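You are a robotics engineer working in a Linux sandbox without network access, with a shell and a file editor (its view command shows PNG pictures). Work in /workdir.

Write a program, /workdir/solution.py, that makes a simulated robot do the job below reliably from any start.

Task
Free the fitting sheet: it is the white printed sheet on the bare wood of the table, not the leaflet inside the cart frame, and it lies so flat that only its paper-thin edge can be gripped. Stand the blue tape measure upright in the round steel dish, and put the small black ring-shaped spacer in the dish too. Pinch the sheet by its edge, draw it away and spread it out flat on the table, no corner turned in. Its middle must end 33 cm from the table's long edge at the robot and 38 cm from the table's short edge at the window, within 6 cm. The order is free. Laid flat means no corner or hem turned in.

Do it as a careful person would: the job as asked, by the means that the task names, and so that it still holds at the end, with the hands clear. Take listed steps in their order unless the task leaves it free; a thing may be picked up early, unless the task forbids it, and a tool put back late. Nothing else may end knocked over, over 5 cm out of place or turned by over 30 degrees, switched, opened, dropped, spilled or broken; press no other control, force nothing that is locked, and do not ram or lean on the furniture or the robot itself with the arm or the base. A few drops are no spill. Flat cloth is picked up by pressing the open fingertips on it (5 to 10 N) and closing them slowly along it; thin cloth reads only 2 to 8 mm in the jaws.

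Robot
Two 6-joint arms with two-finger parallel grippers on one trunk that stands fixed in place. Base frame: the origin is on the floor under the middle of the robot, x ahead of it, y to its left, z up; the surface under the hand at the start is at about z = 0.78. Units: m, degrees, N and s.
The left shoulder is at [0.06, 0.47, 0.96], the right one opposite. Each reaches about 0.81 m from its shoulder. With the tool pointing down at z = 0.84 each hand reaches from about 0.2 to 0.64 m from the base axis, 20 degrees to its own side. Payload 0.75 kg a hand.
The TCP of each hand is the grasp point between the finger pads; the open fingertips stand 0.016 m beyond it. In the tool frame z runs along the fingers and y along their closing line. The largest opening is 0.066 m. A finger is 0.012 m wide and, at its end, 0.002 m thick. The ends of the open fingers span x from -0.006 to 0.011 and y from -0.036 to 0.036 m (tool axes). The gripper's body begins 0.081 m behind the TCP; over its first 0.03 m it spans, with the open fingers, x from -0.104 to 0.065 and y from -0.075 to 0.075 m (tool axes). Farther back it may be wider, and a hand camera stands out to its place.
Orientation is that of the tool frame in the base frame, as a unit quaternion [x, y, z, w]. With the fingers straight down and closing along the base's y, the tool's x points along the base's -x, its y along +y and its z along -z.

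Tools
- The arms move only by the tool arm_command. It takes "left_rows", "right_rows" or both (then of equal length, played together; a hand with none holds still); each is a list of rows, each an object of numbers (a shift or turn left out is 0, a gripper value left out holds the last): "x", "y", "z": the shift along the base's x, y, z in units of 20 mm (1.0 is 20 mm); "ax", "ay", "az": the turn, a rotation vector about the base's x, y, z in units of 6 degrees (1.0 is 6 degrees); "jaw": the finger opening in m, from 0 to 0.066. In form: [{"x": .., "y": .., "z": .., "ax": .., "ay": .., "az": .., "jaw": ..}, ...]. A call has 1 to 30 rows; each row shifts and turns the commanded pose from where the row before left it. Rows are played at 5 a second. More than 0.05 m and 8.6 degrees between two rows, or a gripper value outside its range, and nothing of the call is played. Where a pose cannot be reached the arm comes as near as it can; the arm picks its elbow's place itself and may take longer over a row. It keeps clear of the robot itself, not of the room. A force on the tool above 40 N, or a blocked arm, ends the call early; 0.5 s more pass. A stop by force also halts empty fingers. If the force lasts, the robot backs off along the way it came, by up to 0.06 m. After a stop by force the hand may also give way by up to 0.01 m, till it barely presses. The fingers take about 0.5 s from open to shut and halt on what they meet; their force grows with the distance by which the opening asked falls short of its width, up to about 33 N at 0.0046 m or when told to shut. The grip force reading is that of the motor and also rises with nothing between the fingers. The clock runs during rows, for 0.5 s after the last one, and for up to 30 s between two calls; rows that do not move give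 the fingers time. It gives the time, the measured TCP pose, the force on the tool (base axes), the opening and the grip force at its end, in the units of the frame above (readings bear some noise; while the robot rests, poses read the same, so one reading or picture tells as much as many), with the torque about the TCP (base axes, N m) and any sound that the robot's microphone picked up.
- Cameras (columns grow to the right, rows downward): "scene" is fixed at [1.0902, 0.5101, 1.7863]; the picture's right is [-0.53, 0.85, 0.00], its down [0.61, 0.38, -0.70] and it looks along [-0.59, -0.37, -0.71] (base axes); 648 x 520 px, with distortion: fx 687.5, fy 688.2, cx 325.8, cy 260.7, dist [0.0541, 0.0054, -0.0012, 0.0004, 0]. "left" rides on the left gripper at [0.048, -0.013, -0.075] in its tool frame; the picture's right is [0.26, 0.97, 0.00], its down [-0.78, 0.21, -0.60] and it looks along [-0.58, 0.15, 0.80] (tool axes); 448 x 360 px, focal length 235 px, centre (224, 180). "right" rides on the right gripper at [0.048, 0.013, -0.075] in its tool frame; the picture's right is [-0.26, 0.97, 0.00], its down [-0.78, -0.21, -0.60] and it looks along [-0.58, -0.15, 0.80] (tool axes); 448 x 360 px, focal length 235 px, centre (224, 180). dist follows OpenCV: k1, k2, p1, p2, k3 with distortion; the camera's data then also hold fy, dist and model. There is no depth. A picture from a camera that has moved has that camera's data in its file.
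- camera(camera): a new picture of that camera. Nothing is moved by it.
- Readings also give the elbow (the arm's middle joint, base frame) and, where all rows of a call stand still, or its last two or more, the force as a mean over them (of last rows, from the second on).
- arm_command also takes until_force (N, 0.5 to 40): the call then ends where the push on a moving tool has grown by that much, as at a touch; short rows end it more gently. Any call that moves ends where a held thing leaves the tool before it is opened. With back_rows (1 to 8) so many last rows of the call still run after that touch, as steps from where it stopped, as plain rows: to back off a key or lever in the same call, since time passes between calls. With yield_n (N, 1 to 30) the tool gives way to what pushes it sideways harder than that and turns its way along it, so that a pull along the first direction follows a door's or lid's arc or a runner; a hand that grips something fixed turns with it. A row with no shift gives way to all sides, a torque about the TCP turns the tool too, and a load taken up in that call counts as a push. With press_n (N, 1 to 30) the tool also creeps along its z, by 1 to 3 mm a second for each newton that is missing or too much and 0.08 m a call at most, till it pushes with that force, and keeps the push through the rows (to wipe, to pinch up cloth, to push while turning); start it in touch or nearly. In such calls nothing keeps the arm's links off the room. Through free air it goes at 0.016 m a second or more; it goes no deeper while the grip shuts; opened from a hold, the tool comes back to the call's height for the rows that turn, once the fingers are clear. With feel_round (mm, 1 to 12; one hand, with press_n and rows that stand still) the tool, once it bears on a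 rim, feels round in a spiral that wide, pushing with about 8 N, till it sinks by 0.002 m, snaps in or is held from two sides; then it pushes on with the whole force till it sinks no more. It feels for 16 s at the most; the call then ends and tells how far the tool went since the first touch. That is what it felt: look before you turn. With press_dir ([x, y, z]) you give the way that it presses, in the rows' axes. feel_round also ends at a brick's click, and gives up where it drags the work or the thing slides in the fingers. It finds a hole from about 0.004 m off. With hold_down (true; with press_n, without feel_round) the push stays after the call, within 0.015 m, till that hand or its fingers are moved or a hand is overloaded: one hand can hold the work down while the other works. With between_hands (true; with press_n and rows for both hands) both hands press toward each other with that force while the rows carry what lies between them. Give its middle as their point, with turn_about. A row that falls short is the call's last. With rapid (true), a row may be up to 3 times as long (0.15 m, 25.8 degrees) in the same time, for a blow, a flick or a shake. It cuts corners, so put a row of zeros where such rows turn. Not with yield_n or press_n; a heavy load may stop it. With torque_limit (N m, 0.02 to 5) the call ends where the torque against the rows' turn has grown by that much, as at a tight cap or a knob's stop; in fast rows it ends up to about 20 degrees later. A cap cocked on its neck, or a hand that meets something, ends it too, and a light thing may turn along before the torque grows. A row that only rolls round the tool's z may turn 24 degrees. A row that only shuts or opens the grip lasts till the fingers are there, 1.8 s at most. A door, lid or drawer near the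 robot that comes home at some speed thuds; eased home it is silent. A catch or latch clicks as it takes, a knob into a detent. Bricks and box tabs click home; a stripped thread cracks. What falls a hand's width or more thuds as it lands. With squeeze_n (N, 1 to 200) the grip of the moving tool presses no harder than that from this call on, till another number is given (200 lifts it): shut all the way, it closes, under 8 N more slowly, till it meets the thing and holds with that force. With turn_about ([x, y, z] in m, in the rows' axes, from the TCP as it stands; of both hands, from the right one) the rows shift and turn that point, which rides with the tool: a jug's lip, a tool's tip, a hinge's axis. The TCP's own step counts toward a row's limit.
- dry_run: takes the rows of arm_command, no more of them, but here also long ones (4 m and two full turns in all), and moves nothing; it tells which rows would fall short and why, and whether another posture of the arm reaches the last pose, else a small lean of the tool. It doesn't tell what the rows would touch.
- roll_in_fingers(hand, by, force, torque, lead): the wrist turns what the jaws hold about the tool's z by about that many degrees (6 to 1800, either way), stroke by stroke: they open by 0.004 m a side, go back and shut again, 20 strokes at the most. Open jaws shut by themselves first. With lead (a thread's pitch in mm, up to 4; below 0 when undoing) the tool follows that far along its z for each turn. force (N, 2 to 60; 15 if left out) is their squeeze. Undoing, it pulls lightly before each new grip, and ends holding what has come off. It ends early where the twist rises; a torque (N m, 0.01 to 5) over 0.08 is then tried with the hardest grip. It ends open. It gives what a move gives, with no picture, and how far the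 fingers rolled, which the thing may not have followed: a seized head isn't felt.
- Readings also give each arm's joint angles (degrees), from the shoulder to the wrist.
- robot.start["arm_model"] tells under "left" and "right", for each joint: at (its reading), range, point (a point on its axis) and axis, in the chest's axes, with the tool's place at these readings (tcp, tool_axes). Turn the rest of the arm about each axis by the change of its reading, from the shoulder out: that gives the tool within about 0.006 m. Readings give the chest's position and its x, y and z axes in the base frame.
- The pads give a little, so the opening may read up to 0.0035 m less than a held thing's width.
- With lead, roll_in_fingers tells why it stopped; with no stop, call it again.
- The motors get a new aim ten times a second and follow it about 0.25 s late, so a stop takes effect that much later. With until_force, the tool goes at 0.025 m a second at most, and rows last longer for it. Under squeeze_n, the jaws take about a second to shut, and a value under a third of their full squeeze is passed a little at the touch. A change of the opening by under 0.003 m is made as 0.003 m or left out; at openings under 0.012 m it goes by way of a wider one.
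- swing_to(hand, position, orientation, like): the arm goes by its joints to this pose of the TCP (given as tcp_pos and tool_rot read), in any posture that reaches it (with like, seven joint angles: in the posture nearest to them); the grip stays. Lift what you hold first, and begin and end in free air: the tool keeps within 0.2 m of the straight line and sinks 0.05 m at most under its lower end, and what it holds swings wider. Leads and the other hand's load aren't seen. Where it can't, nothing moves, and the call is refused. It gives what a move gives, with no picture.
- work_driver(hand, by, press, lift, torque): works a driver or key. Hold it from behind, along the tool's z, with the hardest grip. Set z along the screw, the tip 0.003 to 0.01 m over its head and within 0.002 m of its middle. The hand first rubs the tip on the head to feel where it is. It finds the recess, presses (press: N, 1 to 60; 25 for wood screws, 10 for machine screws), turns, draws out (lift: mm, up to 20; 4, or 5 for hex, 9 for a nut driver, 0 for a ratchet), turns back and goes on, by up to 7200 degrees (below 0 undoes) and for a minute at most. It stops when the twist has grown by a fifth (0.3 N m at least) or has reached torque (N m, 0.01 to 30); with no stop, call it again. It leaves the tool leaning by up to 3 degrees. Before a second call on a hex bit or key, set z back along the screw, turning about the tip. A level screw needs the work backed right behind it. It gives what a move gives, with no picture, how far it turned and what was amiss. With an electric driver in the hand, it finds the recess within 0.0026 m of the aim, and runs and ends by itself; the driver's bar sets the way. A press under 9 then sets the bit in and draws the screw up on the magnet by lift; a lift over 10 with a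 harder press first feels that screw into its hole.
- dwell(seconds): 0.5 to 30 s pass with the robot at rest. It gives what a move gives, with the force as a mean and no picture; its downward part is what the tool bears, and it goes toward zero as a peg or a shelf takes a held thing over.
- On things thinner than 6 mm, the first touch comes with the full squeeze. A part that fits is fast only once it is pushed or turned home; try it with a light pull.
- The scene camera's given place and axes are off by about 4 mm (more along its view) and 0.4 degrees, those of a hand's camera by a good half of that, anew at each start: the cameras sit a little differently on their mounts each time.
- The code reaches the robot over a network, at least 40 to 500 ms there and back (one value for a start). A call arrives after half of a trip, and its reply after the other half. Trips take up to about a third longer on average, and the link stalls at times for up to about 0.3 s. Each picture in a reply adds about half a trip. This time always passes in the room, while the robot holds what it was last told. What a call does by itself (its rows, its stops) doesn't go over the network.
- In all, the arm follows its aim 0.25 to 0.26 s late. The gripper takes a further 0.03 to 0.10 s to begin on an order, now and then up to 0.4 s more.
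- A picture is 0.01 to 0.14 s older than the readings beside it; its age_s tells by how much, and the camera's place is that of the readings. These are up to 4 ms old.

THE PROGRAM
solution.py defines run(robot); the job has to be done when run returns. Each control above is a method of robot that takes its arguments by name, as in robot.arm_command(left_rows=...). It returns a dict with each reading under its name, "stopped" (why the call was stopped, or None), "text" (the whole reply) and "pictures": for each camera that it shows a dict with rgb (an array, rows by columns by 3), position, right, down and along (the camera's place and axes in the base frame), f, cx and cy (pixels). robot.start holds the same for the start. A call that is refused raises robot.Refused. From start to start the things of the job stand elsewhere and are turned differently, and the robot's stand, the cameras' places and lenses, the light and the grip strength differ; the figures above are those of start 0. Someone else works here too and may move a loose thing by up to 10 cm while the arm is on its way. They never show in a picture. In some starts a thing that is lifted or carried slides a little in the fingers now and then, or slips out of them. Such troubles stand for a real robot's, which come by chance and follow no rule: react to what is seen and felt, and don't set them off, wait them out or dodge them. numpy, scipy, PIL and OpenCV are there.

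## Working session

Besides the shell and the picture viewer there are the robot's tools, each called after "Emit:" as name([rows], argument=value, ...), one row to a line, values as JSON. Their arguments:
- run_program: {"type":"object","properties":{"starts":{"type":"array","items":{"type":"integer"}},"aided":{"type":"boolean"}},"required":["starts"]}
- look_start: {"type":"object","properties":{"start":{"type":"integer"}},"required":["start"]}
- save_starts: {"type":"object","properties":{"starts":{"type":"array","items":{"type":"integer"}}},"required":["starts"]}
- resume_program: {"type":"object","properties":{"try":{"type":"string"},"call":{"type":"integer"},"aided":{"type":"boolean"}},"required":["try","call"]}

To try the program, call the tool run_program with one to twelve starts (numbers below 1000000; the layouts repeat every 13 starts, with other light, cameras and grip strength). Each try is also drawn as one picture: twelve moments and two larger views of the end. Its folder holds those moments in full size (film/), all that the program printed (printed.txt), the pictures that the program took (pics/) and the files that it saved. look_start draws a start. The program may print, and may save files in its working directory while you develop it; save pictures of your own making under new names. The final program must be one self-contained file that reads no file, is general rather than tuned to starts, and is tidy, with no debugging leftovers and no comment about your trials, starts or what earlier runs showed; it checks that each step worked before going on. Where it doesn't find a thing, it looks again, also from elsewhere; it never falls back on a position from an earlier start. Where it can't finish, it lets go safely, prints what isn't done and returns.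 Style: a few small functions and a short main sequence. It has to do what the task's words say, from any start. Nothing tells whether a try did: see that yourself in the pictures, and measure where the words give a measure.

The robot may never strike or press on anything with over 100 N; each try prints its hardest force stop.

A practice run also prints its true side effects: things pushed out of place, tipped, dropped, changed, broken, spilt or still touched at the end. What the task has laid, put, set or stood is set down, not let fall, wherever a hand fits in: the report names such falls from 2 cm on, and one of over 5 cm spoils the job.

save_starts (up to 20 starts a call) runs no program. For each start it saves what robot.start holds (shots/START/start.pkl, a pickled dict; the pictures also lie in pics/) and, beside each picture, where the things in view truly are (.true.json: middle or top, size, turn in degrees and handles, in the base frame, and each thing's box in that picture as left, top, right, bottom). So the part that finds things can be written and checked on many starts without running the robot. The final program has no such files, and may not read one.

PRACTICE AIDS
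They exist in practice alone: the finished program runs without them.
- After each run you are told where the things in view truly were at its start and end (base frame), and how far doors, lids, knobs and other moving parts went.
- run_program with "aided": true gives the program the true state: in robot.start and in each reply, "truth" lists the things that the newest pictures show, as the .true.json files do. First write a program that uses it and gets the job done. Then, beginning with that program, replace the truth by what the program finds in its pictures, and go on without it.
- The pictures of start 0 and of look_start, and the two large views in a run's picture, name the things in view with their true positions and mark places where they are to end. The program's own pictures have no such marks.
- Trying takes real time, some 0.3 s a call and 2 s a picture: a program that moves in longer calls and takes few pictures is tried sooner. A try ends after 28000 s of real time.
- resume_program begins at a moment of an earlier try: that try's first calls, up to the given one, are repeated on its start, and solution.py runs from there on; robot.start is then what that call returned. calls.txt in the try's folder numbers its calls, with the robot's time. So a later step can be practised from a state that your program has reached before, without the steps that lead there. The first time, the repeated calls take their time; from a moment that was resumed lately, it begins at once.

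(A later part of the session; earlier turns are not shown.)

```bash
cd /workdir/dev && wc -l main.py && cat -n main.py | sed -n 1,420p
```

```text
714 main.py
     1	"""Puts the tape measure and the spacer in the dish, then draws the fitting sheet to its place.
     2	
     3	Things are found by matching their outlines in the pictures: roughly with the fixed camera, and
     4	exactly with the camera of the hand that is about to touch them. Units: m and degrees, base frame.
     5	"""
     6	from collections import namedtuple
     7	from itertools import islice
     8	
     9	import cv2
    10	import numpy as np
    11	from scipy.spatial.transform import Rotation
    12	
    13	TABLE, DISH_FLOOR, DISH_RIM = 0.78, 0.802, 0.83
    14	SHEET_HALF = np.array([0.108, 0.142])
    15	GOAL = np.array([0.33, -0.38, 0.0])  # the sheet's middle, from the table's corner at the robot and the window
    16	TOLERANCE = 0.06
    17	SHORT_OF_GOAL = np.array([-0.03, 0.012, 0.0])  # keeps the sheet off the cart parts and the cardboard
    18	OVERHANG, SHEET_YAW = 0.023, 4.0
    19	PAD_MIDDLE, PAPER_IN_JAWS = 0.005, 0.0005
    20	OPEN, REACH = 0.066, 0.565
    21	UP = np.array([0.0, 0.0, 1.0])
    22	DOWN = Rotation.from_quat([0, 1, 0, 0])
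    23	FINGER = np.array([(0.012, -0.001, 0.018), (-0.002, -0.001, 0.018), (0.011, 0.005, 0.017), (0.02, -0.001, -0.05),
    24	                   (-0.028, -0.001, -0.05), (0.028, 0.04, -0.04), (-0.02, 0.05, -0.05)])
    25	
    26	
    27	# Geometry
    28	
    29	def wrap(angle, period=360.0):
    30	    return (angle + period / 2) % period - period / 2
    31	
    32	
    33	def unit(heading):
    34	    return np.array([np.cos(np.radians(heading)), np.sin(np.radians(heading)), 0.0])
    35	
    36	
    37	def bearing(vector):
    38	    return np.degrees(np.arctan2(vector[1], vector[0]))
    39	
    40	
    41	def turned(points, yaw):
    42	    return Rotation.from_euler("z", yaw, degrees=True).apply(points)
    43	
    44	
    45	def at_height(point, z):
    46	    return np.array([point[0], point[1], z])
    47	
    48	
    49	def apart(a, b):
    50	    return np.linalg.norm((a - b)[..., :2], axis=-1)
    51	
    52	
    53	def normalised(vectors):
    54	    return vectors / (np.linalg.norm(vectors, axis=-1, keepdims=True) + 1e-12)
    55	
    56	
    57	def grid(centre, reach, step):
    58	    counts = np.ceil(np.broadcast_to(reach, 2) / step - 1e-6)
    59	    x, y = np.meshgrid(*(np.arange(-n, n + 1) * step for n in counts))
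    60	    return centre + np.stack([x.ravel(), y.ravel(), 0 * x.ravel()], 1)
    61	
    62	
    63	def attitude(angles):
    64	    """Tool orientation for (heading, forward lean, roll), counted from straight down."""
    65	    return Rotation.from_euler("ZYX", np.multiply(angles, [1, -1, 1]), degrees=True) * DOWN
    66	
    67	
    68	# What things look like
    69	
    70	# A part is a run of edges across which a mix of the log colours (cue) is higher inside than outside:
    71	# the silhouette of a "solid", the same of either sign ("edge"), an open "line", or a line on a "face".
    72	Part = namedtuple("Part", "points cue count kind")
    73	Shape = namedtuple("Shape", "parts step turn enough slack", defaults=[0.0])
    74	Match = namedtuple("Match", "pos yaw score")
    75	Thing = namedtuple("Thing", "name far close in_dish width height grip_height clearance hover dish_offset dish_heading")
    76	LIGHT, BLUE, STEEL, PAPER, WOOD = np.array([(1 / 3, 1 / 3, 1 / 3, 0), (-2.5, -1, 3.5, 0), (-2, 0, 2, 0),
    77	                                            (-0.5, 0, 1.5, 1), (2, 0, -1.5, 0)])
    78	
    79	
    80	def ring(radius, z):
    81	    return np.array([radius * unit(a) + z * UP for a in range(0, 360, 15)])
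    82	
    83	
    84	def flat(*corners):
    85	    return np.array([(x, y, 0.0) for x, y in corners])
    86	
    87	
    88	def upright_arc(radius, y, z, angles):
    89	    return np.array([(radius * c, y, z + radius * s) for c, s, _ in map(unit, angles)])
    90	
    91	
    92	CASE = np.vstack([upright_arc(0.036, y, 0.03, range(0, 181, 15)) for y in (-0.014, 0.014)]
    93	                 + [upright_arc(0.0278, y, 0.0342, range(0, 360, 15)) for y in (-0.016, 0.016)]
    94	                 + [flat(*((x, y) for x in (-0.036, 0.036) for y in (-0.014, 0.014)))])
    95	PANELS = [Part(upright_arc(0.0278, 0.016 * side, 0.0342, middle + side * np.linspace(60, -60, 7)), BLUE, 14, "face")
    96	          for side in (-1, 1) for middle in (0, 180)]
    97	BUTTON = Part(np.array([(0.027 + 0.0065 * c, 0.005 * s, 0.058 - 0.0063 * c) for c, s, _ in map(unit, range(0, 361, 30))]),
    98	              BLUE, 12, "face")
    99	TUBE = np.vstack([ring(0.0116, 0), ring(0.0116, 0.022)])
   100	DARK_TUBE = [Part(TUBE, -LIGHT, 24, "solid"), Part(ring(0.008, 0.022), -LIGHT, 8, "solid")]
   101	SHEET = Shape([Part(flat(*(SHEET_HALF * [[1, 1], [-1, 1], [-1, -1], [1, -1]])), PAPER, 60, "solid")], 0.012, 5, 0.55)
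   102	SHEET_CORNER = Shape([Part(flat((0.055, 0), (0, 0), (0, -0.055)), PAPER, 40, "line")], 0.005, 7, 0.5)
   103	TABLE_CORNER = Shape([Part(flat((0.15, 0), (0, 0), (0, -0.22)), WOOD, 60, "line")], 0.008, 4, 0.5)
   104	DISH = Shape([Part(ring(0.073, 0.05), STEEL, 48, "solid"), Part(ring(0.075, 0.05), LIGHT, 48, "edge")], 0.006, 360, 0.4)
   105	TAPE = Thing("tape measure",
   106	             far=Shape([Part(CASE, -LIGHT, 24, "solid"), Part(CASE, LIGHT, 24, "edge"), *PANELS, BUTTON], 0.005, 15, 0.5),
   107	             close=Shape([Part(CASE, LIGHT, 48, "edge"), *PANELS, BUTTON], 0.005, 15, 0.61, slack=0.016),
   108	             in_dish=Shape(PANELS, 0.004, 12, 0.6),
   109	             width=0.032, height=0.067, grip_height=0.042, clearance=0.03, hover=0.075, dish_offset=0.012, dish_heading=90)
   110	SPACER = Thing("spacer",
   111	               far=Shape(DARK_TUBE, 0.004, 360, 0.65),
   112	               close=Shape(DARK_TUBE, 0.004, 360, 0.62, slack=0.016),
   113	               in_dish=Shape([Part(TUBE, 2 * LIGHT, 20, "edge"), Part(ring(0.007, 0.022), -2 * LIGHT, 20, "solid")], 0.003, 360, 0.65),
   114	               width=0.023, height=0.022, grip_height=0.025, clearance=0.02, hover=0.05, dish_offset=-0.033, dish_heading=0)
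   115	
   116	
   117	# Seeing
   118	
   119	class View:
   120	    """A picture together with its camera and the solids that hide parts of it."""
   121	
   122	    def __init__(self, picture, hiding=()):
   123	        self.picture = picture
   124	        self.eye = np.array(picture["position"])
   125	        self.axes = np.array([picture[k] for k in ("right", "down", "along")])
   126	        self.free = np.ones(picture["rgb"].shape[:2], np.float32)
   127	        for solid in hiding:
   128	            cv2.fillConvexPoly(self.free, cv2.convexHull(np.int32(np.stack(self.project(solid), -1))), 0)
   129	
   130	    def project(self, points):
   131	        x, y, depth = np.moveaxis((points - self.eye) @ self.axes.T, -1, 0)
   132	        depth = np.maximum(depth, 0.005)
   133	        x, y = np.clip(x / depth, -5, 5), np.clip(y / depth, -5, 5)
   134	        k1, k2 = self.picture.get("dist", (0, 0))[:2]
   135	        r2 = np.minimum(x * x + y * y, 1)
   136	        gain, f = 1 + k1 * r2 + k2 * r2 * r2, self.picture["f"]
   137	        return f * x * gain + self.picture["cx"], self.picture.get("fy", f) * y * gain + self.picture["cy"]
   138	
   139	    def layers(self, sigma):
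   140	        """Blurred log colours and a fourth layer that spreads the highlights; NaN where something is in the way."""
   141	        rgb = np.float32(self.picture["rgb"])
   142	        layers = np.dstack([np.log(rgb + 8), -np.log(np.minimum(262 - rgb[..., 2], 50))])
   143	        return np.where(self.free[..., None], cv2.GaussianBlur(layers, (0, 0), sigma), np.float32("nan"))
   144	
   145	    def sample(self, layers, points):
   146	        u, v = self.project(points)
   147	        return cv2.remap(layers, np.float32(u), np.float32(v), cv2.INTER_LINEAR, borderValue=[np.nan] * 4)
   148	
   149	
   150	def outline(shape, yaw, eye):
   151	    """Probe points on the shape's edges as seen from eye: places, outward normals, cues, unsigned flags, weights."""
   152	    rows = []
   153	    for part in shape.parts:
   154	        path, weight = turned(part.points, yaw), 1.0
   155	        look = normalised(path.mean(0) - eye)
   156	        across = normalised(np.cross(look, [0.31, 0.47, 0.83]))
   157	        seen = (path - eye) @ np.array([across, np.cross(across, look)]).T / ((path - eye) @ look)[:, None]
   158	        if part.kind == "face":
   159	            weight = np.clip(-2 * normalised(np.cross(*np.diff(path[:3], axis=0))) @ look - 0.3, 1e-3, 1)
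   160	        if part.kind in ("solid", "edge"):
   161	            hull = cv2.convexHull(np.float32(seen), returnPoints=False)[:, 0]
   162	            path, seen = path[np.r_[hull, hull[0]]], seen[np.r_[hull, hull[0]]]
   163	            seen = seen @ np.linalg.cholesky(np.linalg.inv(np.cov(seen.T)))
   164	        lengths = np.linalg.norm(np.diff(seen, axis=0), axis=1) + 1e-9
   165	        ends = np.cumsum(lengths)
   166	        along = (np.arange(part.count) + 0.5) / part.count * ends[-1]
   167	        side = np.searchsorted(ends, along)
   168	        sides = path[side + 1] - path[side]
   169	        points = path[side + 1] - sides * ((ends[side] - along) / lengths[side])[:, None]
   170	        extra = np.tile([*part.cue, part.kind == "edge", weight], (part.count, 1))
   171	        rows.append(np.hstack([points, normalised(np.cross(points - eye, sides)), extra]))
   172	    return np.split(np.vstack(rows), [3, 6, 10, 11], axis=1)
   173	
   174	
   175	def agreement(view, layers, shape, places, yaw, gap):
   176	    """How well the picture shows the shape's edges at each of the places (at most 1)."""
   177	    points, normals, cues, unsigned, weights = outline(shape, yaw, view.eye - places.mean(0))
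   178	    inner, outer = (view.sample(layers, places[:, None] + points + normals * g) for g in (-gap, gap))
   179	    contrast = ((inner - outer) * cues).sum(-1)
   180	    seen = np.isfinite(contrast) * weights[:, 0]
   181	    contrast = np.nan_to_num(np.where(unsigned[:, 0] > 0, np.abs(contrast), contrast))
   182	    return (seen * contrast / (np.abs(contrast) + 0.2)).sum(1) / (0.7 * seen.sum(1) + 0.3 * weights.sum())
   183	
   184	
   185	def coarse_peaks(view, shape, places, yaws, distance):
   186	    layers = view.layers(max(0.35 * shape.step * view.picture["f"] / distance, 0.6))
   187	    scores = np.zeros((len(places), len(yaws)))
   188	    tiles = np.unique(np.round((places - places.mean(0)) / (0.25 * distance)), axis=0, return_inverse=True)[1].ravel()
   189	    for tile in range(tiles.max() + 1):
   190	        for k, yaw in enumerate(yaws):
   191	            scores[tiles == tile, k] = agreement(view, layers, shape, places[tiles == tile], yaw, shape.step)
   192	    peaks = []
   193	    for index in np.argsort(-scores.ravel())[:400]:
   194	        place, yaw = places[index // len(yaws)], yaws[index % len(yaws)]
   195	        if all(apart(place, p.pos) > 2.5 * shape.step or abs(yaw - p.yaw) > 1.5 * shape.turn for p in peaks):
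   196	            peaks.append(Match(place, yaw, 0))
   197	    return peaks[:10]
   198	
   199	
   200	def best_match(view, shape, places, yaws):
   201	    """A coarse sweep over the places and yaws, then ever finer steps round its peaks."""
   202	    distance = np.linalg.norm(places.mean(0) - view.eye)
   203	    pixel = distance / view.picture["f"]
   204	    peaks = coarse_peaks(view, shape, places, yaws, distance)
   205	    step, turn = shape.step, shape.turn
   206	    while step > 0.0004:
   207	        step, turn = step / 2, turn / 2
   208	        gap = max(1.5 * step, 1.8 * pixel, shape.step / 3)
   209	        layers = view.layers(0.35 * gap / pixel)
   210	        for k, peak in enumerate(peaks):
   211	            near = grid(peak.pos, 2 * step, step)
   212	            if shape.slack:
   213	                near = np.vstack([near + normalised(peak.pos - view.eye) * n * 4 * step for n in (0, -1, 1)])
   214	                near = near[abs(near[:, 2] - places[0, 2]) < shape.slack]
   215	            turns = peak.yaw + turn * (np.arange(-1, 2) if shape.turn < 360 else np.zeros(1))
   216	            scores = np.array([agreement(view, layers, shape, near, yaw, gap) for yaw in turns])
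   217	            row, column = np.unravel_index(scores.argmax(), scores.shape)
   218	            peaks[k] = Match(near[column], turns[row], scores.max())
   219	        peaks = sorted(peaks, key=lambda p: -p.score)[:max(len(peaks) // 2, 1)]
   220	    return peaks[0]
   221	
   222	
   223	def search(view, shape, centre, reach, yaw=0.0, swing=180.0, avoid=()):
   224	    """The shape within reach of centre and swing of yaw, outside the (place, radius) discs to avoid, or None."""
   225	    places = grid(centre, reach, shape.step)
   226	    for place, radius in avoid:
   227	        places = places[apart(places, place) > radius]
   228	    steps = swing // shape.turn
   229	    match = best_match(view, shape, places, yaw + shape.turn * np.arange(-steps, steps + 1))
   230	    return match if match.score > shape.enough else None
   231	
   232	
   233	# Moving
   234	
   235	class Arm:
   236	    def __init__(self, robot, side, readings):
   237	        self.robot, self.side, self.readings = robot, side, readings
   238	        sign = 1 if side == "left" else -1
   239	        self.shoulder = np.array([0.06, 0.47 * sign, 0.96])
   240	        self.rest = np.array([0.16, 0.19 * sign, 1.05]), (-70.0 * sign, 0, 0)
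   241	        self.ahead = -45.0 * sign
   242	
   243	    @property
   244	    def pos(self):
   245	        return np.array(self.readings[self.side + "_tcp_pos"])
   246	
   247	    @property
   248	    def rotation(self):
   249	        return Rotation.from_quat(self.readings[self.side + "_tool_rot"])
   250	
   251	    @property
   252	    def angles(self):
   253	        return self.unwound((self.rotation * DOWN.inv()).as_euler("ZYX", degrees=True) * [1, -1, 1])
   254	
   255	    @property
   256	    def width(self):
   257	        return self.readings[self.side + "_grip_width"]
   258	
   259	    @property
   260	    def holding(self):
   261	        return self.width > 0.012 and self.readings[self.side + "_grasp_force"] > 8
   262	
   263	    def unwound(self, angles):
   264	        return np.array([self.ahead + wrap(angles[0] - self.ahead), angles[1], angles[2]])
   265	
   266	    def reaches(self, pos, angles, limit=REACH):
   267	        return np.linalg.norm(pos - 0.2 * attitude(angles).apply(UP) - self.shoulder) < limit
   268	
   269	    def view(self, held=None):
   270	        hiding = [self.pos + self.rotation.apply((FINGER + [0, self.width / 2, 0]) * [1, side, 1]) for side in (1, -1)]
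   271	        if held:
   272	            hiding.append(self.pos - UP * held.grip_height + 1.2 * turned(held.far.parts[0].points, self.angles[0]))
   273	        return View(self.robot.camera(camera=self.side)["pictures"][self.side], hiding)
   274	
   275	    def play(self, rows, **options):
   276	        self.readings.update(self.robot.arm_command(**{self.side + "_rows": rows}, **options))
   277	        return self.readings["stopped"]
   278	
   279	    def rows(self, poses):
   280	        """The rows that lead through the poses, each given as x, y, z, heading, lean and roll."""
   281	        path = np.vstack([np.r_[self.pos, self.angles], poses])
   282	        turns = (attitude(path[1:, 3:]) * attitude(path[:-1, 3:]).inv()).as_rotvec(degrees=True)
   283	        steps = np.hstack([np.diff(path[:, :3], axis=0) / 0.02, turns / 6])
   284	        return [dict(zip(("x", "y", "z", "ax", "ay", "az"), map(float, step))) for step in steps]
   285	
   286	    def can_pass(self, poses):
   287	        return "fall short" not in self.robot.dry_run(**{self.side + "_rows": self.rows(poses)})["text"]
   288	
   289	    def glide(self, pos, angles, step):
   290	        start, end = np.r_[self.pos, self.angles], np.r_[pos, self.unwound(angles)]
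   291	        count = max(np.linalg.norm(pos - self.pos) / step, np.linalg.norm(end[3:] - start[3:]) / 7)
   292	        return self.play(self.rows(np.linspace(start, end, int(np.clip(np.ceil(count), 1, 30)) + 1)[1:]))
   293	
   294	    def move(self, pos, angles=None, step=0.03, within=0.004, tries=4):
   295	        """Goes to the pose, and again while the soft joints leave the hand off it; False if it was stopped."""
   296	        angles = self.unwound(self.angles if angles is None else angles)
   297	        for _ in range(tries):
   298	            if np.linalg.norm(pos - self.pos) < within and np.abs(angles - self.angles).max() < 500 * within:
   299	                break
   300	            if self.glide(pos, angles, step):
   301	                return False
   302	        return True
   303	
   304	    def jaw(self, width):
   305	        self.play([{"jaw": width}, {}])
   306	
   307	    def press(self, newtons):
   308	        """Creeps straight down till the hand, or what it holds, bears on something."""
   309	        for _ in range(4):
   310	            before = self.pos[2]
   311	            if self.play([{"x": 0.0}] * 10, press_n=newtons, press_dir=[0, 0, -1]) or before - self.pos[2] < 0.02:
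   312	                break
   313	
   314	    def rise(self):
   315	        if self.pos[2] < TABLE + 0.13:
   316	            self.move(at_height(self.pos, TABLE + 0.15), within=0.015)
   317	
   318	    def travel(self, pos, angles):
   319	        self.rise()
   320	        self.move(at_height(pos, max(pos[2], TABLE + 0.15)), angles, step=0.04, within=0.02)
   321	        self.move(pos, angles)
   322	
   323	    def release(self, width=OPEN):
   324	        self.jaw(width)
   325	        self.move(self.pos - 0.06 * self.rotation.apply(UP), step=0.015, within=0.015, tries=2)
   326	
   327	    def park(self):
   328	        if np.linalg.norm(self.pos - self.rest[0]) > 0.04:
   329	            self.rise()
   330	            self.move(*self.rest, step=0.04, within=0.03)
   331	
   332	
   333	class Job:
   334	    """The two arms, and where the sheet, the dish and the table's corner at the robot and the window were last seen."""
   335	
   336	    def __init__(self, robot):
   337	        self.robot = robot
   338	        readings = dict(robot.start)
   339	        self.arms = self.right, self.left = Arm(robot, "right", readings), Arm(robot, "left", readings)
   340	        self.sheet = self.dish = self.corner = None
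   341	
   342	    def view(self):
   343	        return View(self.robot.camera(camera="scene")["pictures"]["scene"])
   344	
   345	    def other(self, arm):
   346	        return self.left if arm is self.right else self.right
   347	
   348	    def park(self):
   349	        for arm in self.arms:
   350	            arm.park()
   351	
   352	    def look_around(self, centre):
   353	        """Ever more pictures of a place: from the fixed camera, then from either hand."""
   354	        self.park()
   355	        yield self.view()
   356	        for arm in sorted(self.arms, key=lambda a: apart(a.shoulder, centre)):
   357	            heading = bearing(centre - arm.shoulder)
   358	            for back in (0.12, 0.02, 0.22):
   359	                pose = at_height(centre - unit(heading) * back, TABLE + 0.22), (heading, 0, 0)
   360	                if arm.reaches(*pose):
   361	                    self.other(arm).park()
   362	                    arm.jaw(OPEN)
   363	                    arm.travel(*pose)
   364	                    yield arm.view()
   365	
   366	    def find(self, shape, centre, reach, **limits):
   367	        matches = (search(view, shape, centre, reach, **limits) for view in self.look_around(centre))
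   368	        return next(filter(None, matches), None)
   369	
   370	
   371	# The tape measure and the spacer
   372	
   373	def sightings(job, thing):
   374	    """Ever more places where the thing seems to stand: on the sheet, else round it."""
   375	    for view in job.look_around(job.sheet.pos):
   376	        for margin in (0.015, 0.11):
   377	            match = search(view, thing.far, job.sheet.pos, SHEET_HALF + margin, avoid=[(job.dish.pos, 0.085)])
   378	            if match:
   379	                yield match
   380	
   381	
   382	def grip_pose(arm, thing, match, lean):
   383	    radial = bearing(match.pos - arm.shoulder)
   384	    heading = radial + wrap(match.yaw - radial, 180) if thing is TAPE else radial
   385	    return match.pos + UP * thing.grip_height - unit(heading) * 0.002, np.array([heading, lean, 0])
   386	
   387	
   388	def choose_grip(job, thing, match):
   389	    """An arm and a lean that reach the thing; by preference the right arm, as only that one reaches the dish."""
   390	    grips = [(job.right, 20), (job.right, 30), (job.left, 20), (job.left, 30), (job.left, 40), (job.right, 40)]
   391	    return next(((arm, lean) for arm, lean in grips if arm.reaches(*grip_pose(arm, thing, match, lean))), None)
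   392	
   393	
   394	def hover(arm, thing, match, lean):
   395	    """Brings the open hand over the thing till its own camera agrees on where it stands."""
   396	    arm.jaw(OPEN)
   397	    for _ in range(4):
   398	        pos, angles = grip_pose(arm, thing, match, lean)
   399	        if not arm.reaches(pos, angles, REACH + 0.03):
   400	            return None
   401	        arm.travel(pos - attitude(angles).apply(UP) * thing.hover - unit(angles[0]) * thing.hover / 4, angles)
   402	        before, match = match, search(arm.view(), thing.close, at_height(match.pos, TABLE), 0.05)
   403	        if not match or apart(match.pos, before.pos) < 0.012 and abs(wrap(match.yaw - before.yaw, 180)) < 10:
   404	            return match
   405	    return None
   406	
   407	
   408	def grasp(arm, thing, match, lean):
   409	    """Closes in on the thing, looking again at each step, and shuts the fingers on it."""
   410	    for gap in thing.hover * np.array([0.7, 0.3, 0]):
   411	        pos, angles = grip_pose(arm, thing, match, lean)
   412	        if not arm.move(pos - attitude(angles).apply(UP) * gap, angles, step=0.01, within=0.003, tries=2):
   413	            return False
   414	        if gap:
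   415	            match = search(arm.view(), thing.close, match.pos, 0.01, match.yaw, 0) or match
   416	    arm.jaw(0.0)
   417	    return arm.holding and abs(arm.width - thing.width) < 0.008
   418	
   419	
   420	def carry(arm, pos, angles):
```

```bash
cd /workdir/dev && cat -n main.py | sed -n '420,900p'; cat suffix.py; cat build.sh
```

```text
   420	def carry(arm, pos, angles):
   421	    """Moves in short legs, and tells whether the thing is still in the fingers."""
   422	    start, end = np.r_[arm.pos, arm.angles], np.r_[pos, arm.unwound(angles)]
   423	    legs = int(np.ceil(max(apart(start, end) / 0.06, abs(end[3] - start[3]) / 45, 1)))
   424	    for pose in np.linspace(start, end, legs + 1)[1:]:
   425	        arm.move(pose[:3], pose[3:], step=0.02, within=0.006, tries=3)
   426	        if not arm.holding:
   427	            return False
   428	    return True
   429	
   430	
   431	def set_down(arm, thing, pos, angles):
   432	    """Feels for the ground over the last stretch, since the thing may have slid in the fingers."""
   433	    arm.move(at_height(pos, arm.pos[2]), angles, within=0.003)
   434	    arm.move(pos + UP * thing.clearance, angles, step=0.01, within=0.003, tries=3)
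   435	    arm.press(3)
   436	
   437	
   438	def pass_on(job, arm, thing, lean, others, drift):
   439	    """Stands the held thing on a free spot of the sheet near the right arm; drift is this hand's own offset."""
   440	    def merit(spot):
   441	        room = min([0.075] + [apart(spot, place) for _, place in others])
   442	        return arm.reaches(*pose_at(spot)) + room - 0.1 * apart(spot, job.right.shoulder)
   443	
   444	    def pose_at(spot):
   445	        return grip_pose(arm, thing, Match(spot + drift, bearing(spot - job.right.shoulder), 0), lean)
   446	
   447	    pos, angles = pose_at(max(grid(job.sheet.pos, SHEET_HALF - 0.045, 0.01), key=merit))
   448	    way = np.linspace(arm.pos, pos, 20)
   449	    lift = UP * (thing.clearance + max([0.01] + [other.height for other, place in others if apart(way, place).min() < 0.07]))
   450	    if carry(arm, arm.pos + lift, arm.angles) and carry(arm, pos + lift, angles):
   451	        set_down(arm, thing, pos, angles)
   452	
   453	
   454	def place_in_dish(dish, thing):
   455	    return at_height(dish.pos + unit(0) * thing.dish_offset, DISH_FLOOR)
   456	
   457	
   458	def put_in_dish(job, thing, lean):
   459	    """Takes the thing in the right hand over the rim, looks at the dish from close by and sets it down."""
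   460	    arm, angles = job.right, (thing.dish_heading, lean, 0)
   461	    high = DISH_RIM + thing.clearance + thing.grip_height
   462	    if not carry(arm, at_height(arm.pos, high), arm.angles):
   463	        return False
   464	    for _ in range(3):
   465	        if not carry(arm, at_height(job.dish.pos - unit(thing.dish_heading) * 0.035, high), angles):
   466	            return False
   467	        before, job.dish = job.dish, search(job.view(), DISH, job.dish.pos, 0.12) or job.dish
   468	        if apart(job.dish.pos, before.pos) < 0.015:
   469	            break
   470	    dish = search(arm.view(thing), DISH, job.dish.pos, 0.018) or job.dish
   471	    set_down(arm, thing, place_in_dish(dish, thing) + UP * thing.grip_height, angles)
   472	    return arm.holding
   473	
   474	
   475	def seen_in_dish(job, thing):
   476	    arm = job.right
   477	    arm.jaw(OPEN)
   478	    for heading, back in ((0, 0.025), (25, 0.005)):
   479	        arm.travel(at_height(job.dish.pos - unit(heading) * back, TABLE + 0.155), (heading, 0, 0))
   480	        view = arm.view()
   481	        dish = search(view, DISH, job.dish.pos, 0.04)
   482	        if dish and search(view, thing.in_dish, place_in_dish(dish, thing), 0.016, thing.dish_heading, 24):
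   483	            return True
   484	    return False
   485	
   486	
   487	def approach(job, thing):
   488	    """Brings a hand over the thing: the arm, its lean, the place that it sees and the place first seen."""
   489	    for sighting in sightings(job, thing):
   490	        grip = choose_grip(job, thing, sighting)
   491	        if grip:
   492	            arm, lean = grip
   493	            job.other(arm).park()
   494	            match = hover(arm, thing, sighting, lean)
   495	            if match:
   496	                return arm, lean, match, sighting
   497	    return None
   498	
   499	
   500	def stow(job, thing, waiting):
   501	    """Brings the thing into the dish, starting anew after every mishap; tells whether it is off the table."""
   502	    for _ in range(8):
   503	        job.dish = job.find(DISH, job.dish.pos, 0.12) or job.dish
   504	        job.sheet = search(job.view(), SHEET, job.sheet.pos, 0.12, job.sheet.yaw, 30) or job.sheet
   505	        others = [(other, match.pos) for other in waiting for match in islice(sightings(job, other), 1)]
   506	        found = approach(job, thing)
   507	        if not found:
   508	            return True
   509	        arm, lean, match, sighting = found
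   510	        held, placed = grasp(arm, thing, match, lean), False
   511	        if held and arm is job.right and lean <= 30:
   512	            placed = put_in_dish(job, thing, lean)
   513	        elif held:
   514	            pass_on(job, arm, thing, lean, others, np.clip(match.pos - sighting.pos, -0.02, 0.02))
   515	        arm.release(thing.width + 0.022)
   516	        if placed and seen_in_dish(job, thing):
   517	            return True
   518	    return False
   519	
   520	
   521	# The sheet
   522	
   523	def near_corner(sheet):
   524	    """The sheet's corner towards the robot and the window."""
   525	    return sheet.pos + turned([-SHEET_HALF[0], SHEET_HALF[1], 0], sheet.yaw)
   526	
   527	
   528	def survey(job):
   529	    """Finds the sheet, and measures from its corner to the table's within one picture of the left hand."""
   530	    job.park()
   531	    seen = search(job.view(), SHEET, job.sheet.pos, 0.2, swing=90)
   532	    guess = seen or job.sheet
   533	    middle, heading = (near_corner(guess) + job.corner) / 2, bearing(job.corner - near_corner(guess)) - 90
   534	    job.left.jaw(OPEN)
   535	    for ahead, height in ((0.05, 0.23), (0.02, 0.28), (0.09, 0.28)):
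   536	        job.left.travel(middle + unit(heading) * ahead + UP * height, (heading, -20, 0))
   537	        view = job.left.view()
   538	        paper = search(view, SHEET_CORNER, near_corner(guess), 0.06, guess.yaw, 21)
   539	        table = search(view, TABLE_CORNER, job.corner, np.array([0.1, 0.14]), 0, 16)
   540	        if paper and table:
   541	            yaw = paper.yaw - table.yaw
   542	            job.sheet = seen or Match(paper.pos + turned([SHEET_HALF[0], -SHEET_HALF[1], 0], yaw), yaw, 0)
   543	            job.corner = near_corner(job.sheet) + turned(table.pos - paper.pos, -table.yaw)
   544	            return True
   545	    return False
   546	
   547	
   548	def slide_sheet(arm, sheet, target, edge):
   549	    """Slides and turns the sheet under the shut fingertips, which stay over the table, towards the target."""
   550	    turn = np.clip(target.yaw - sheet.yaw, -30, 30)
   551	    inward = np.array([max(edge + 0.045 - min(sheet.pos[0], target.pos[0]), -0.053), 0, 0])
   552	    spot, end = sheet.pos + inward, target.pos + turned(inward, turn)
   553	    arm.jaw(0.0)
   554	    arm.travel(spot + UP * 0.03, (-90 - turn / 2, 0, 0))
   555	    arm.press(5)
   556	    end += arm.pos - spot
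   557	    for _ in range(4):
   558	        rest = np.clip(end - arm.pos, -0.16, 0.16)
   559	        if apart(end, arm.pos) < 0.005 and not turn:
   560	            break
   561	        count = int(max(np.abs(rest).max() / 0.006, abs(turn) / 2)) + 1
   562	        row = dict(x=float(rest[0] / count / 0.02), y=float(rest[1] / count / 0.02), az=float(turn / count / 6))
   563	        arm.play([row] * count + [{"x": 0.0}], press_n=5)
   564	        turn = 0
   565	    arm.move(at_height(arm.pos, TABLE + 0.06), within=0.01, tries=2)
   566	
   567	
   568	def off_pad_middle(arm):
   569	    """How far across the lower finger's pad (tool x) the paper's corner rests from its middle."""
   570	    view = arm.view()
   571	    across, along = np.meshgrid(np.arange(-0.02, 0.025, 0.0005), np.arange(0.014, -0.02, -0.0005))
   572	    pad = np.stack([across, np.full_like(across, arm.width / 2), along], -1)
   573	    white = view.sample(view.layers(0.7), arm.pos + pad @ arm.rotation.as_matrix().T)[..., :3] @ PAPER[:3]
   574	    seed = white[0].argmax()
   575	    patches = cv2.connectedComponents(np.uint8(white > white[0, seed] - 0.7))[1]
   576	    return across.flat[np.argmax((patches == patches[0, seed]) * (1 + across - along))] - PAD_MIDDLE
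   577	
   578	
   579	def centre_on_pad(arm):
   580	    for _ in range(3):
   581	        off = off_pad_middle(arm)
   582	        if abs(off) < 0.002:
   583	            break
   584	        arm.glide(arm.pos + arm.rotation.apply([np.clip(off, -0.006, 0.006), 0, 0]), arm.angles, 0.002)
   585	
   586	
   587	def scoop_poses(corner, heading):
   588	    """The open hand's way down beside the corner, and then under it with the lower finger."""
   589	    angles = (heading, 0, -32)
   590	    tool = attitude(angles)
   591	    tips = [corner + turned([PAD_MIDDLE, gap, 0], heading) + tool.apply(UP) * depth
   592	            for gap, depth in ((0.004, -0.014), (0.012, 0.019), (0.0, 0.019))]
   593	    return np.array([np.r_[tip - tool.apply([0, 0.03, 0.016]), angles] for tip in tips])
   594	
   595	
   596	def scoop_corner(arm, sheet):
   597	    """Brings the lower finger under the overhanging corner, as slantwise as the robot's own stand lets the hand."""
   598	    corner = Match(near_corner(sheet) + UP * 0.001, sheet.yaw, 0)
   599	    arm.jaw(0.06)
   600	    pose = scoop_poses(corner.pos + [0.005, 0, 0.02], sheet.yaw + 24)[0]
   601	    arm.travel(pose[:3], pose[3:])
   602	    for stage in range(3):
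   603	        corner = search(arm.view(), SHEET_CORNER, corner.pos, 0.04, corner.yaw, 14)
   604	        if not corner:
   605	            return False
   606	        if stage == 0:
   607	            headings = sheet.yaw + np.arange(28, 10, -4)
   608	            heading = next((h for h in headings if arm.can_pass(scoop_poses(corner.pos - [0.005, 0, 0], h))), headings[-1])
   609	        pose = scoop_poses(corner.pos, heading)[stage]
   610	        arm.move(pose[:3], pose[3:], step=0.008, within=0.0015)
   611	    return np.linalg.norm(arm.pos - pose[:3]) < 0.006
   612	
   613	
   614	def pinch_corner(arm):
   615	    """Shuts the hand on the corner's two faces, rising so that the paper bends up along the lower finger."""
   616	    for width, rise in ((0.045, 0.01), (0.028, 0.018), (0.014, 0.012), (0.0, 0.004)):
   617	        widths = np.linspace(arm.width, width, max(int((arm.width - width) / 0.0035), 1) + 1)[1:]
   618	        if arm.play([{"jaw": float(w), "z": rise / len(widths) / 0.02} for w in widths] + [{}]):
   619	            arm.jaw(width)
   620	        if width > 0.02:
   621	            centre_on_pad(arm)
   622	    return arm.width > PAPER_IN_JAWS
   623	
   624	
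   625	def draw_sheet(job, aim):
   626	    """Leads the pinched sheet to the aim, low over the table, steering by the fixed camera."""
   627	    arm, sheet = job.left, job.sheet
   628	    angles, height = arm.angles, TABLE + 0.045
   629	    arm.move(at_height(arm.pos, height), angles, step=0.008, within=0.003, tries=2)
   630	    for share in (0.1, 0.25, 0.33, 0.5, 1.0):
   631	        sheet = search(job.view(), SHEET, sheet.pos, 0.06, sheet.yaw, 20) or sheet
   632	        turn = np.clip(SHEET_YAW - sheet.yaw, -8, 8)
   633	        centre = arm.pos + turned(sheet.pos - arm.pos, turn)
   634	        shift = (aim - centre) * [share, 0.7, 0]
   635	        angles[0] += turn
   636	        arm.move(at_height(arm.pos + shift, height), angles, step=0.012, within=0.005, tries=2)
   637	        sheet = Match(at_height(centre + shift, TABLE), sheet.yaw + turn, 0)
   638	        if arm.width < PAPER_IN_JAWS:
   639	            break
   640	    job.sheet = sheet
   641	
   642	
   643	def let_sheet_go(arm):
   644	    """Opens the hand slowly and draws it off the corner."""
   645	    arm.play([{"jaw": float(w)} for w in np.linspace(0.012, 0.045, 8)] + [{}])
   646	    arm.move(arm.pos + 0.035 * unit(arm.angles[0] + 90) + 0.015 * UP, step=0.006, within=0.008, tries=2)
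   647	
   648	
   649	def lies_flat(job):
   650	    """Whether all four corners show where those of the spread sheet belong."""
   651	    sheet = job.sheet
   652	    corners = [(sheet.pos + turned([*SHEET_HALF * signs, 0], sheet.yaw), sheet.yaw + 90 * k)
   653	               for k, signs in enumerate(([-1, 1], [-1, -1], [1, -1], [1, 1]))]
   654	    return all(job.find(SHEET_CORNER, pos, 0.005 if sheet.score else 0.04, yaw=yaw, swing=7) for pos, yaw in corners)
   655	
   656	
   657	def lay_sheet(job):
   658	    """Slides a corner of the sheet over the table's edge, pinches it and draws the sheet to its place."""
   659	    arm, drawn = job.left, False
   660	    for _ in range(14):
   661	        if not survey(job):
   662	            return False
   663	        goal = job.corner + GOAL
   664	        if drawn and apart(job.sheet.pos, goal) < TOLERANCE - 0.01:
   665	            return lies_flat(job)
   666	        overhanging = Match(np.array([job.corner[0] + SHEET_HALF[0] - OVERHANG, goal[1], TABLE]), SHEET_YAW, 0)
   667	        off = np.abs(near_corner(job.sheet) - near_corner(overhanging))
   668	        if off[0] > 0.008 or off[1] > 0.025 or abs(job.sheet.yaw - SHEET_YAW) > 8:
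   669	            slide_sheet(arm, job.sheet, overhanging, job.corner[0])
   670	            job.sheet = overhanging
   671	            continue
   672	        drawn = scoop_corner(arm, job.sheet) and pinch_corner(arm)
   673	        if drawn:
   674	            draw_sheet(job, goal + SHORT_OF_GOAL)
   675	        let_sheet_go(arm)
   676	    return False
   677	
   678	
   679	def let_go(arm):
   680	    """Sets down whatever the hand still holds, and takes the hand away."""
   681	    if arm.holding:
   682	        arm.press(3)
   683	        arm.release()
   684	    arm.park()
   685	
   686	
   687	def work(job, to_do):
   688	    front = np.array([0.47, 0.0, TABLE])
   689	    job.sheet = job.find(SHEET, front + [0, 0.15, 0], np.array([0.17, 0.25]), swing=30)
   690	    job.dish = job.find(DISH, front - [0, 0.1, 0], np.array([0.2, 0.25]))
   691	    if not (job.sheet and job.dish):
   692	        return
   693	    job.corner = near_corner(job.sheet) + [0, 0.24, 0]
   694	    seen = {thing.name: next(sightings(job, thing), job.sheet) for thing in (TAPE, SPACER)}
   695	    things = sorted((TAPE, SPACER), key=lambda thing: apart(seen[thing.name].pos, job.right.shoulder))
   696	    cleared = all([stow(job, thing, things[k + 1:]) for k, thing in enumerate(things)])
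   697	    for thing in things:
   698	        if seen_in_dish(job, thing):
   699	            del to_do[thing.name]
   700	    if cleared and lay_sheet(job):
   701	        del to_do["sheet"]
   702	
   703	
   704	def run(robot):
   705	    job = Job(robot)
   706	    to_do = {TAPE.name: "standing in the dish", SPACER.name: "in the dish", "sheet": "flat at its place"}
   707	    try:
   708	        work(job, to_do)
   709	    except robot.Refused as refusal:
   710	        print("A move was refused:", refusal)
   711	    for arm in job.arms:
   712	        let_go(arm)
   713	    for name, state in to_do.items():
   714	        print(f"Not done: the {name} is not seen {state}.")


# ---- development logging ----
import pickle as _pk, sys as _sys
_L = dict(views=[], finds=[], events=[], calls=[]); _S = {'truth': {}, 'robot': None, 'rd': {}}
_NAMES = {id(v): k for k, v in list(globals().items()) if isinstance(v, Shape)}
for _t in [v for v in list(globals().values()) if isinstance(v, Thing)]:
    _NAMES[id(_t.far)] = _t.name; _NAMES[id(_t.close)] = _t.name + '@close'; _NAMES[id(_t.in_dish)] = _t.name + '@dish'
class _Robot:
    def __init__(s, r): s._r = r
    def __getattr__(s, k):
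        f = getattr(s._r, k)
        if k in ('start', 'Refused'): return f
        def g(**a):
            r = f(**a); _S['n'] = _S.get('n', 0) + 1
            for t in r.get('truth') or []: _S['truth'][t['name']] = t
            _S['rd'].update({q: v for q, v in r.items() if q.startswith(('left', 'right', 'time'))})
            _L['calls'].append(dict(n=_S['n'], k=k, rd=dict(_S['rd']), truth={q: _S['truth'].get(q) for q in ('tape measure', 'wheel spacer', 'wheel fitting sheet', 'steel parts dish')}, rows=a, by=[_sys._getframe(i).f_code.co_name for i in range(1, 5)]))
            if r.get('stopped'): _ev('STOP', r['stopped'][:150], *[r[q] for q in r if q.endswith(('contact_force','torque','tcp_pos')) and q.split('_')[0]+'_rows' in a])
            return r
        return g
def _ev(*a): _L['events'].append((_S.get('n', 0), _S['rd'].get('time', 0), *a))
_vi = View.__init__
def _view(s, picture, hiding=()):
    _vi(s, picture, hiding); s.index = len(_L['views'])
    _L['views'].append(dict(picture=picture, hiding=list(hiding), truth=dict(_S['truth']), rd=dict(_S['rd']), call=_S.get('n', 0), by=_sys._getframe(2).f_code.co_name))
View.__init__ = _view
_bm = best_match
def best_match(view, shape, places, yaws):
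    m = _bm(view, shape, places, yaws); name = _NAMES.get(id(shape), '?')
    _L['finds'].append((view.index, name, tuple(m), places.mean(0)))
    _ev('see', view.index, name, np.round(m.pos[:3 if shape.slack else 2], 3).tolist(), round(float(m.yaw)), round(float(m.score), 2), '' if m.score > shape.enough else 'NO')
    return m
def _trace(name):
    f = globals()[name]
    def g(*a, **k):
        _ev('>' + name, *[x.side if isinstance(x, Arm) else x.name for x in a if isinstance(x, (Arm, Thing))])
        r = f(*a, **k); arm = next((x for x in a if isinstance(x, Arm)), None)
        _ev('<' + name, np.round(r, 3).tolist() if isinstance(r, np.ndarray) else bool(r) if r is not None else None, *([np.round(arm.pos, 3).tolist(), arm.width] if arm else []))
        return r
    globals()[name] = g
for _n in 'stow hover grasp set_down pass_on put_in_dish seen_in_dish survey scoop_corner slide_sheet pinch_corner draw_sheet lies_flat stand_up'.split():
    if _n in globals(): _trace(_n)
_run = run
def run(robot):
    try: (globals().get('_test') or _run)(_Robot(robot))
    finally:
        _pk.dump(_L, open('log.pkl', 'wb'))
        open('events.txt', 'w').write('\n'.join('%d %.0f ' % e[:2] + ' '.join(map(str, e[2:])) for e in _L['events']) + '\n')
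        print(' '.join(e[2][1:4] + {True: '+', False: '-', None: ''}.get(e[3] if not isinstance(e[3], list) else True) for e in _L['events'] if e[2][0] == '<'), 'stops', sum(e[2] == 'STOP' for e in _L['events']))
#!/bin/bash
cd /workdir; cat dev/main.py dev/suffix.py $@ > solution.py; python3 -c "import solution"
```

```bash
cd /workdir/dev && ls && cat lg.py && cat lost.py && cat t13.py
```

```text
__pycache__
aided.py
base.py
build.sh
data.py
dr.py
homo.py
lg.py
lost.py
lv.py
main.py
main_062.py
mont.py
motion.py
over.py
pinch.py
pv.py
queue.txt
sd.py
shapes.py
sight.py
sight2.py
sight_old.py
sl.py
st.py
suffix.py
sv.py
sx.py
t1.py
t10.py
t11.py
t12.py
t13.py
t14.py
t15.py
t16.py
t17.py
t2.py
t3.py
t4.py
t5.py
t6.py
t7.py
t8.py
t9.py
tops.py
tr.py
util.py
import sys,pickle,importlib; sys.path.insert(0,'/workdir/dev')
import numpy as np, cv2
from PIL import Image
import main as M
def shapes():
    S={k:v for k,v in vars(M).items() if isinstance(v,M.Shape)}
    for t in [v for v in vars(M).values() if isinstance(v,M.Thing)]: S[t.name]=t.far; S[t.name+'@close']=t.close; S[t.name+'@dish']=t.in_dish
    return S
def log(run): return pickle.load(open(f'/workdir/runs/{run}/log.pkl','rb'))
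def view(e): return M.View(e['picture'],e['hiding'])
def label(im,t): im=im.copy(); cv2.putText(im,t,(2,14),0,.45,(255,255,0),1); return im
def sheet_of(ims,nc=4):
    ims=list(ims); nc=min(nc,len(ims))
    while len(ims)%nc: ims.append(ims[0]*0)
    Image.fromarray(np.vstack([np.hstack(ims[i:i+nc]) for i in range(0,len(ims),nc)])).save('/workdir/view/a.png')
def render(v,found=(),z=2,g=.7):
    im=cv2.resize((255*(v.picture['rgb']/255.)**g).astype(np.uint8),None,fx=z,fy=z,interpolation=cv2.INTER_CUBIC)
    for sh,m in found:
        m=M.Match(*m); o=M.outline(sh,m.yaw,v.eye-m.pos); P=(o[0]+m.pos)[o[4][:,0]>.05]
        for u,w in zip(*v.project(P)): cv2.circle(im,(int((u+.5)*z),int((w+.5)*z)),2,(0,255,0) if m.score>sh.enough else (255,0,0),-1)
    return im
def crop(v,im,pos,size,z=2,out=(448,360)):
    u,w=v.project(np.array(pos)); r=size*v.picture['f']/np.linalg.norm(pos-v.eye)*z
    return cv2.resize(cv2.getRectSubPix(im,(int(2*r),int(2*r*out[1]/out[0])),(float(u*z),float(w*z))),out,interpolation=cv2.INTER_AREA)
def tile(L,i,tag='',zoom=None,draw=True,out=(448,360)):
    S=shapes(); e=L['views'][i]; v=view(e); F=[(S[n],m) for k,n,m,*_ in L['finds'] if k==i and n in S]
    im=render(v,F if draw else ())
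    if zoom and F: im=crop(v,im,F[-1][1][0],zoom,out=out)
    elif 'dist' in e['picture']: im=crop(v,im,np.array([.47,.08,.78]),.38,out=out)
    else: im=cv2.resize(im,out,interpolation=cv2.INTER_AREA)
    return label(im,f"{tag}{i} c{e['call']} "+' '.join('%.2f'%m[2] for _,m in F))
def sheetline(e):
    t=e['truth'].get('wheel fitting sheet'); C=np.array(t['own_corners'])
    return 'c %.3f %.3f yaw %.0f'%(*t['centre'][:2],M.bearing(C[0]-C[3])),((C[:,2]-.78)*1000).round().astype(int).tolist(),'top %.0f'%((t['top_z']-.78)*1000),'C2',C[2,:2].tolist(),np.round(e['rd']['left_tcp_pos'],3).tolist(),e['rd']['left_grip_width']
if __name__=='__main__':
    ims=[]
    for a in sys.argv[1:]:
        run,sel=a.split(':',1); L=log(run)
        for i in np.atleast_1d(eval('np.r_[%s]'%sel)): ims.append(tile(L,int(i)%len(L['views']),run.replace('_start','/')+' '))
    sheet_of(ims,4 if len(ims)!=6 else 3)
import sys; sys.path.insert(0,'/workdir/dev')
from lg import *
ims=[]
for r in sys.argv[1:]:
    L=log(r); C=[c for c in L['calls'] if c['k']=='arm_command']
    for i,c in enumerate(C):
        if c['by'][1:3]!=['jaw','grasp']: continue
        side='left' if 'left_rows' in c['rows'] else 'right'; w=c['rd'][side+'_grip_width']; nm='tape measure' if w>.027 else 'wheel spacer'
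        j=i+1
        while j<len(C) and any(b in('carry','set_down','press') for b in C[j]['by']): j+=1
        e=C[j-1]; p=np.array(c['rd'][side+'_tcp_pos']); t=c['truth'][nm]; we=e['rd'][side+'_grip_width']; lost='press' not in e['by']
        print(r[9:],c['n'],side[0],nm[:1],'z%.0f w%.1f F%.0f'%((p[2]-.78)*1000,w*1000,c['rd'][side+'_grasp_force']),'tilt',t['tilt'],('LOST after %d: %s w%.1f F%.0f lift %.0f -> %s tilt %s'%(j-1-i,e['by'][3],we*1000,e['rd'][side+'_grasp_force'],(e['rd'][side+'_tcp_pos'][2]-p[2])*1000,np.round((np.array(e['truth'][nm]['centre'])-t['centre'])*1000),e['truth'][nm]['tilt'])) if lost else '',end='\n' if lost else ' | ')
import sys,glob; sys.path.insert(0,'/workdir/dev')
from lg import *
from main import Rotation
class A:
    def __init__(s,e): s.e=e; rd=e['rd']; s.pos=np.array(rd['left_tcp_pos']); s.rotation=Rotation.from_quat(rd['left_tool_rot']); s.width=rd['left_grip_width']
    def view(s): return view(s.e)
for r in sys.argv[1:]:
    L=log(r); print(r,' '.join('w%.0f:%.1f'%(A(e).width*1000,M.off_pad_middle(A(e))*1000) for e in L['views'] if e['by'] in('pinch_corner','off_pad_middle') and .02<e['rd']['left_grip_width']<.05))
```

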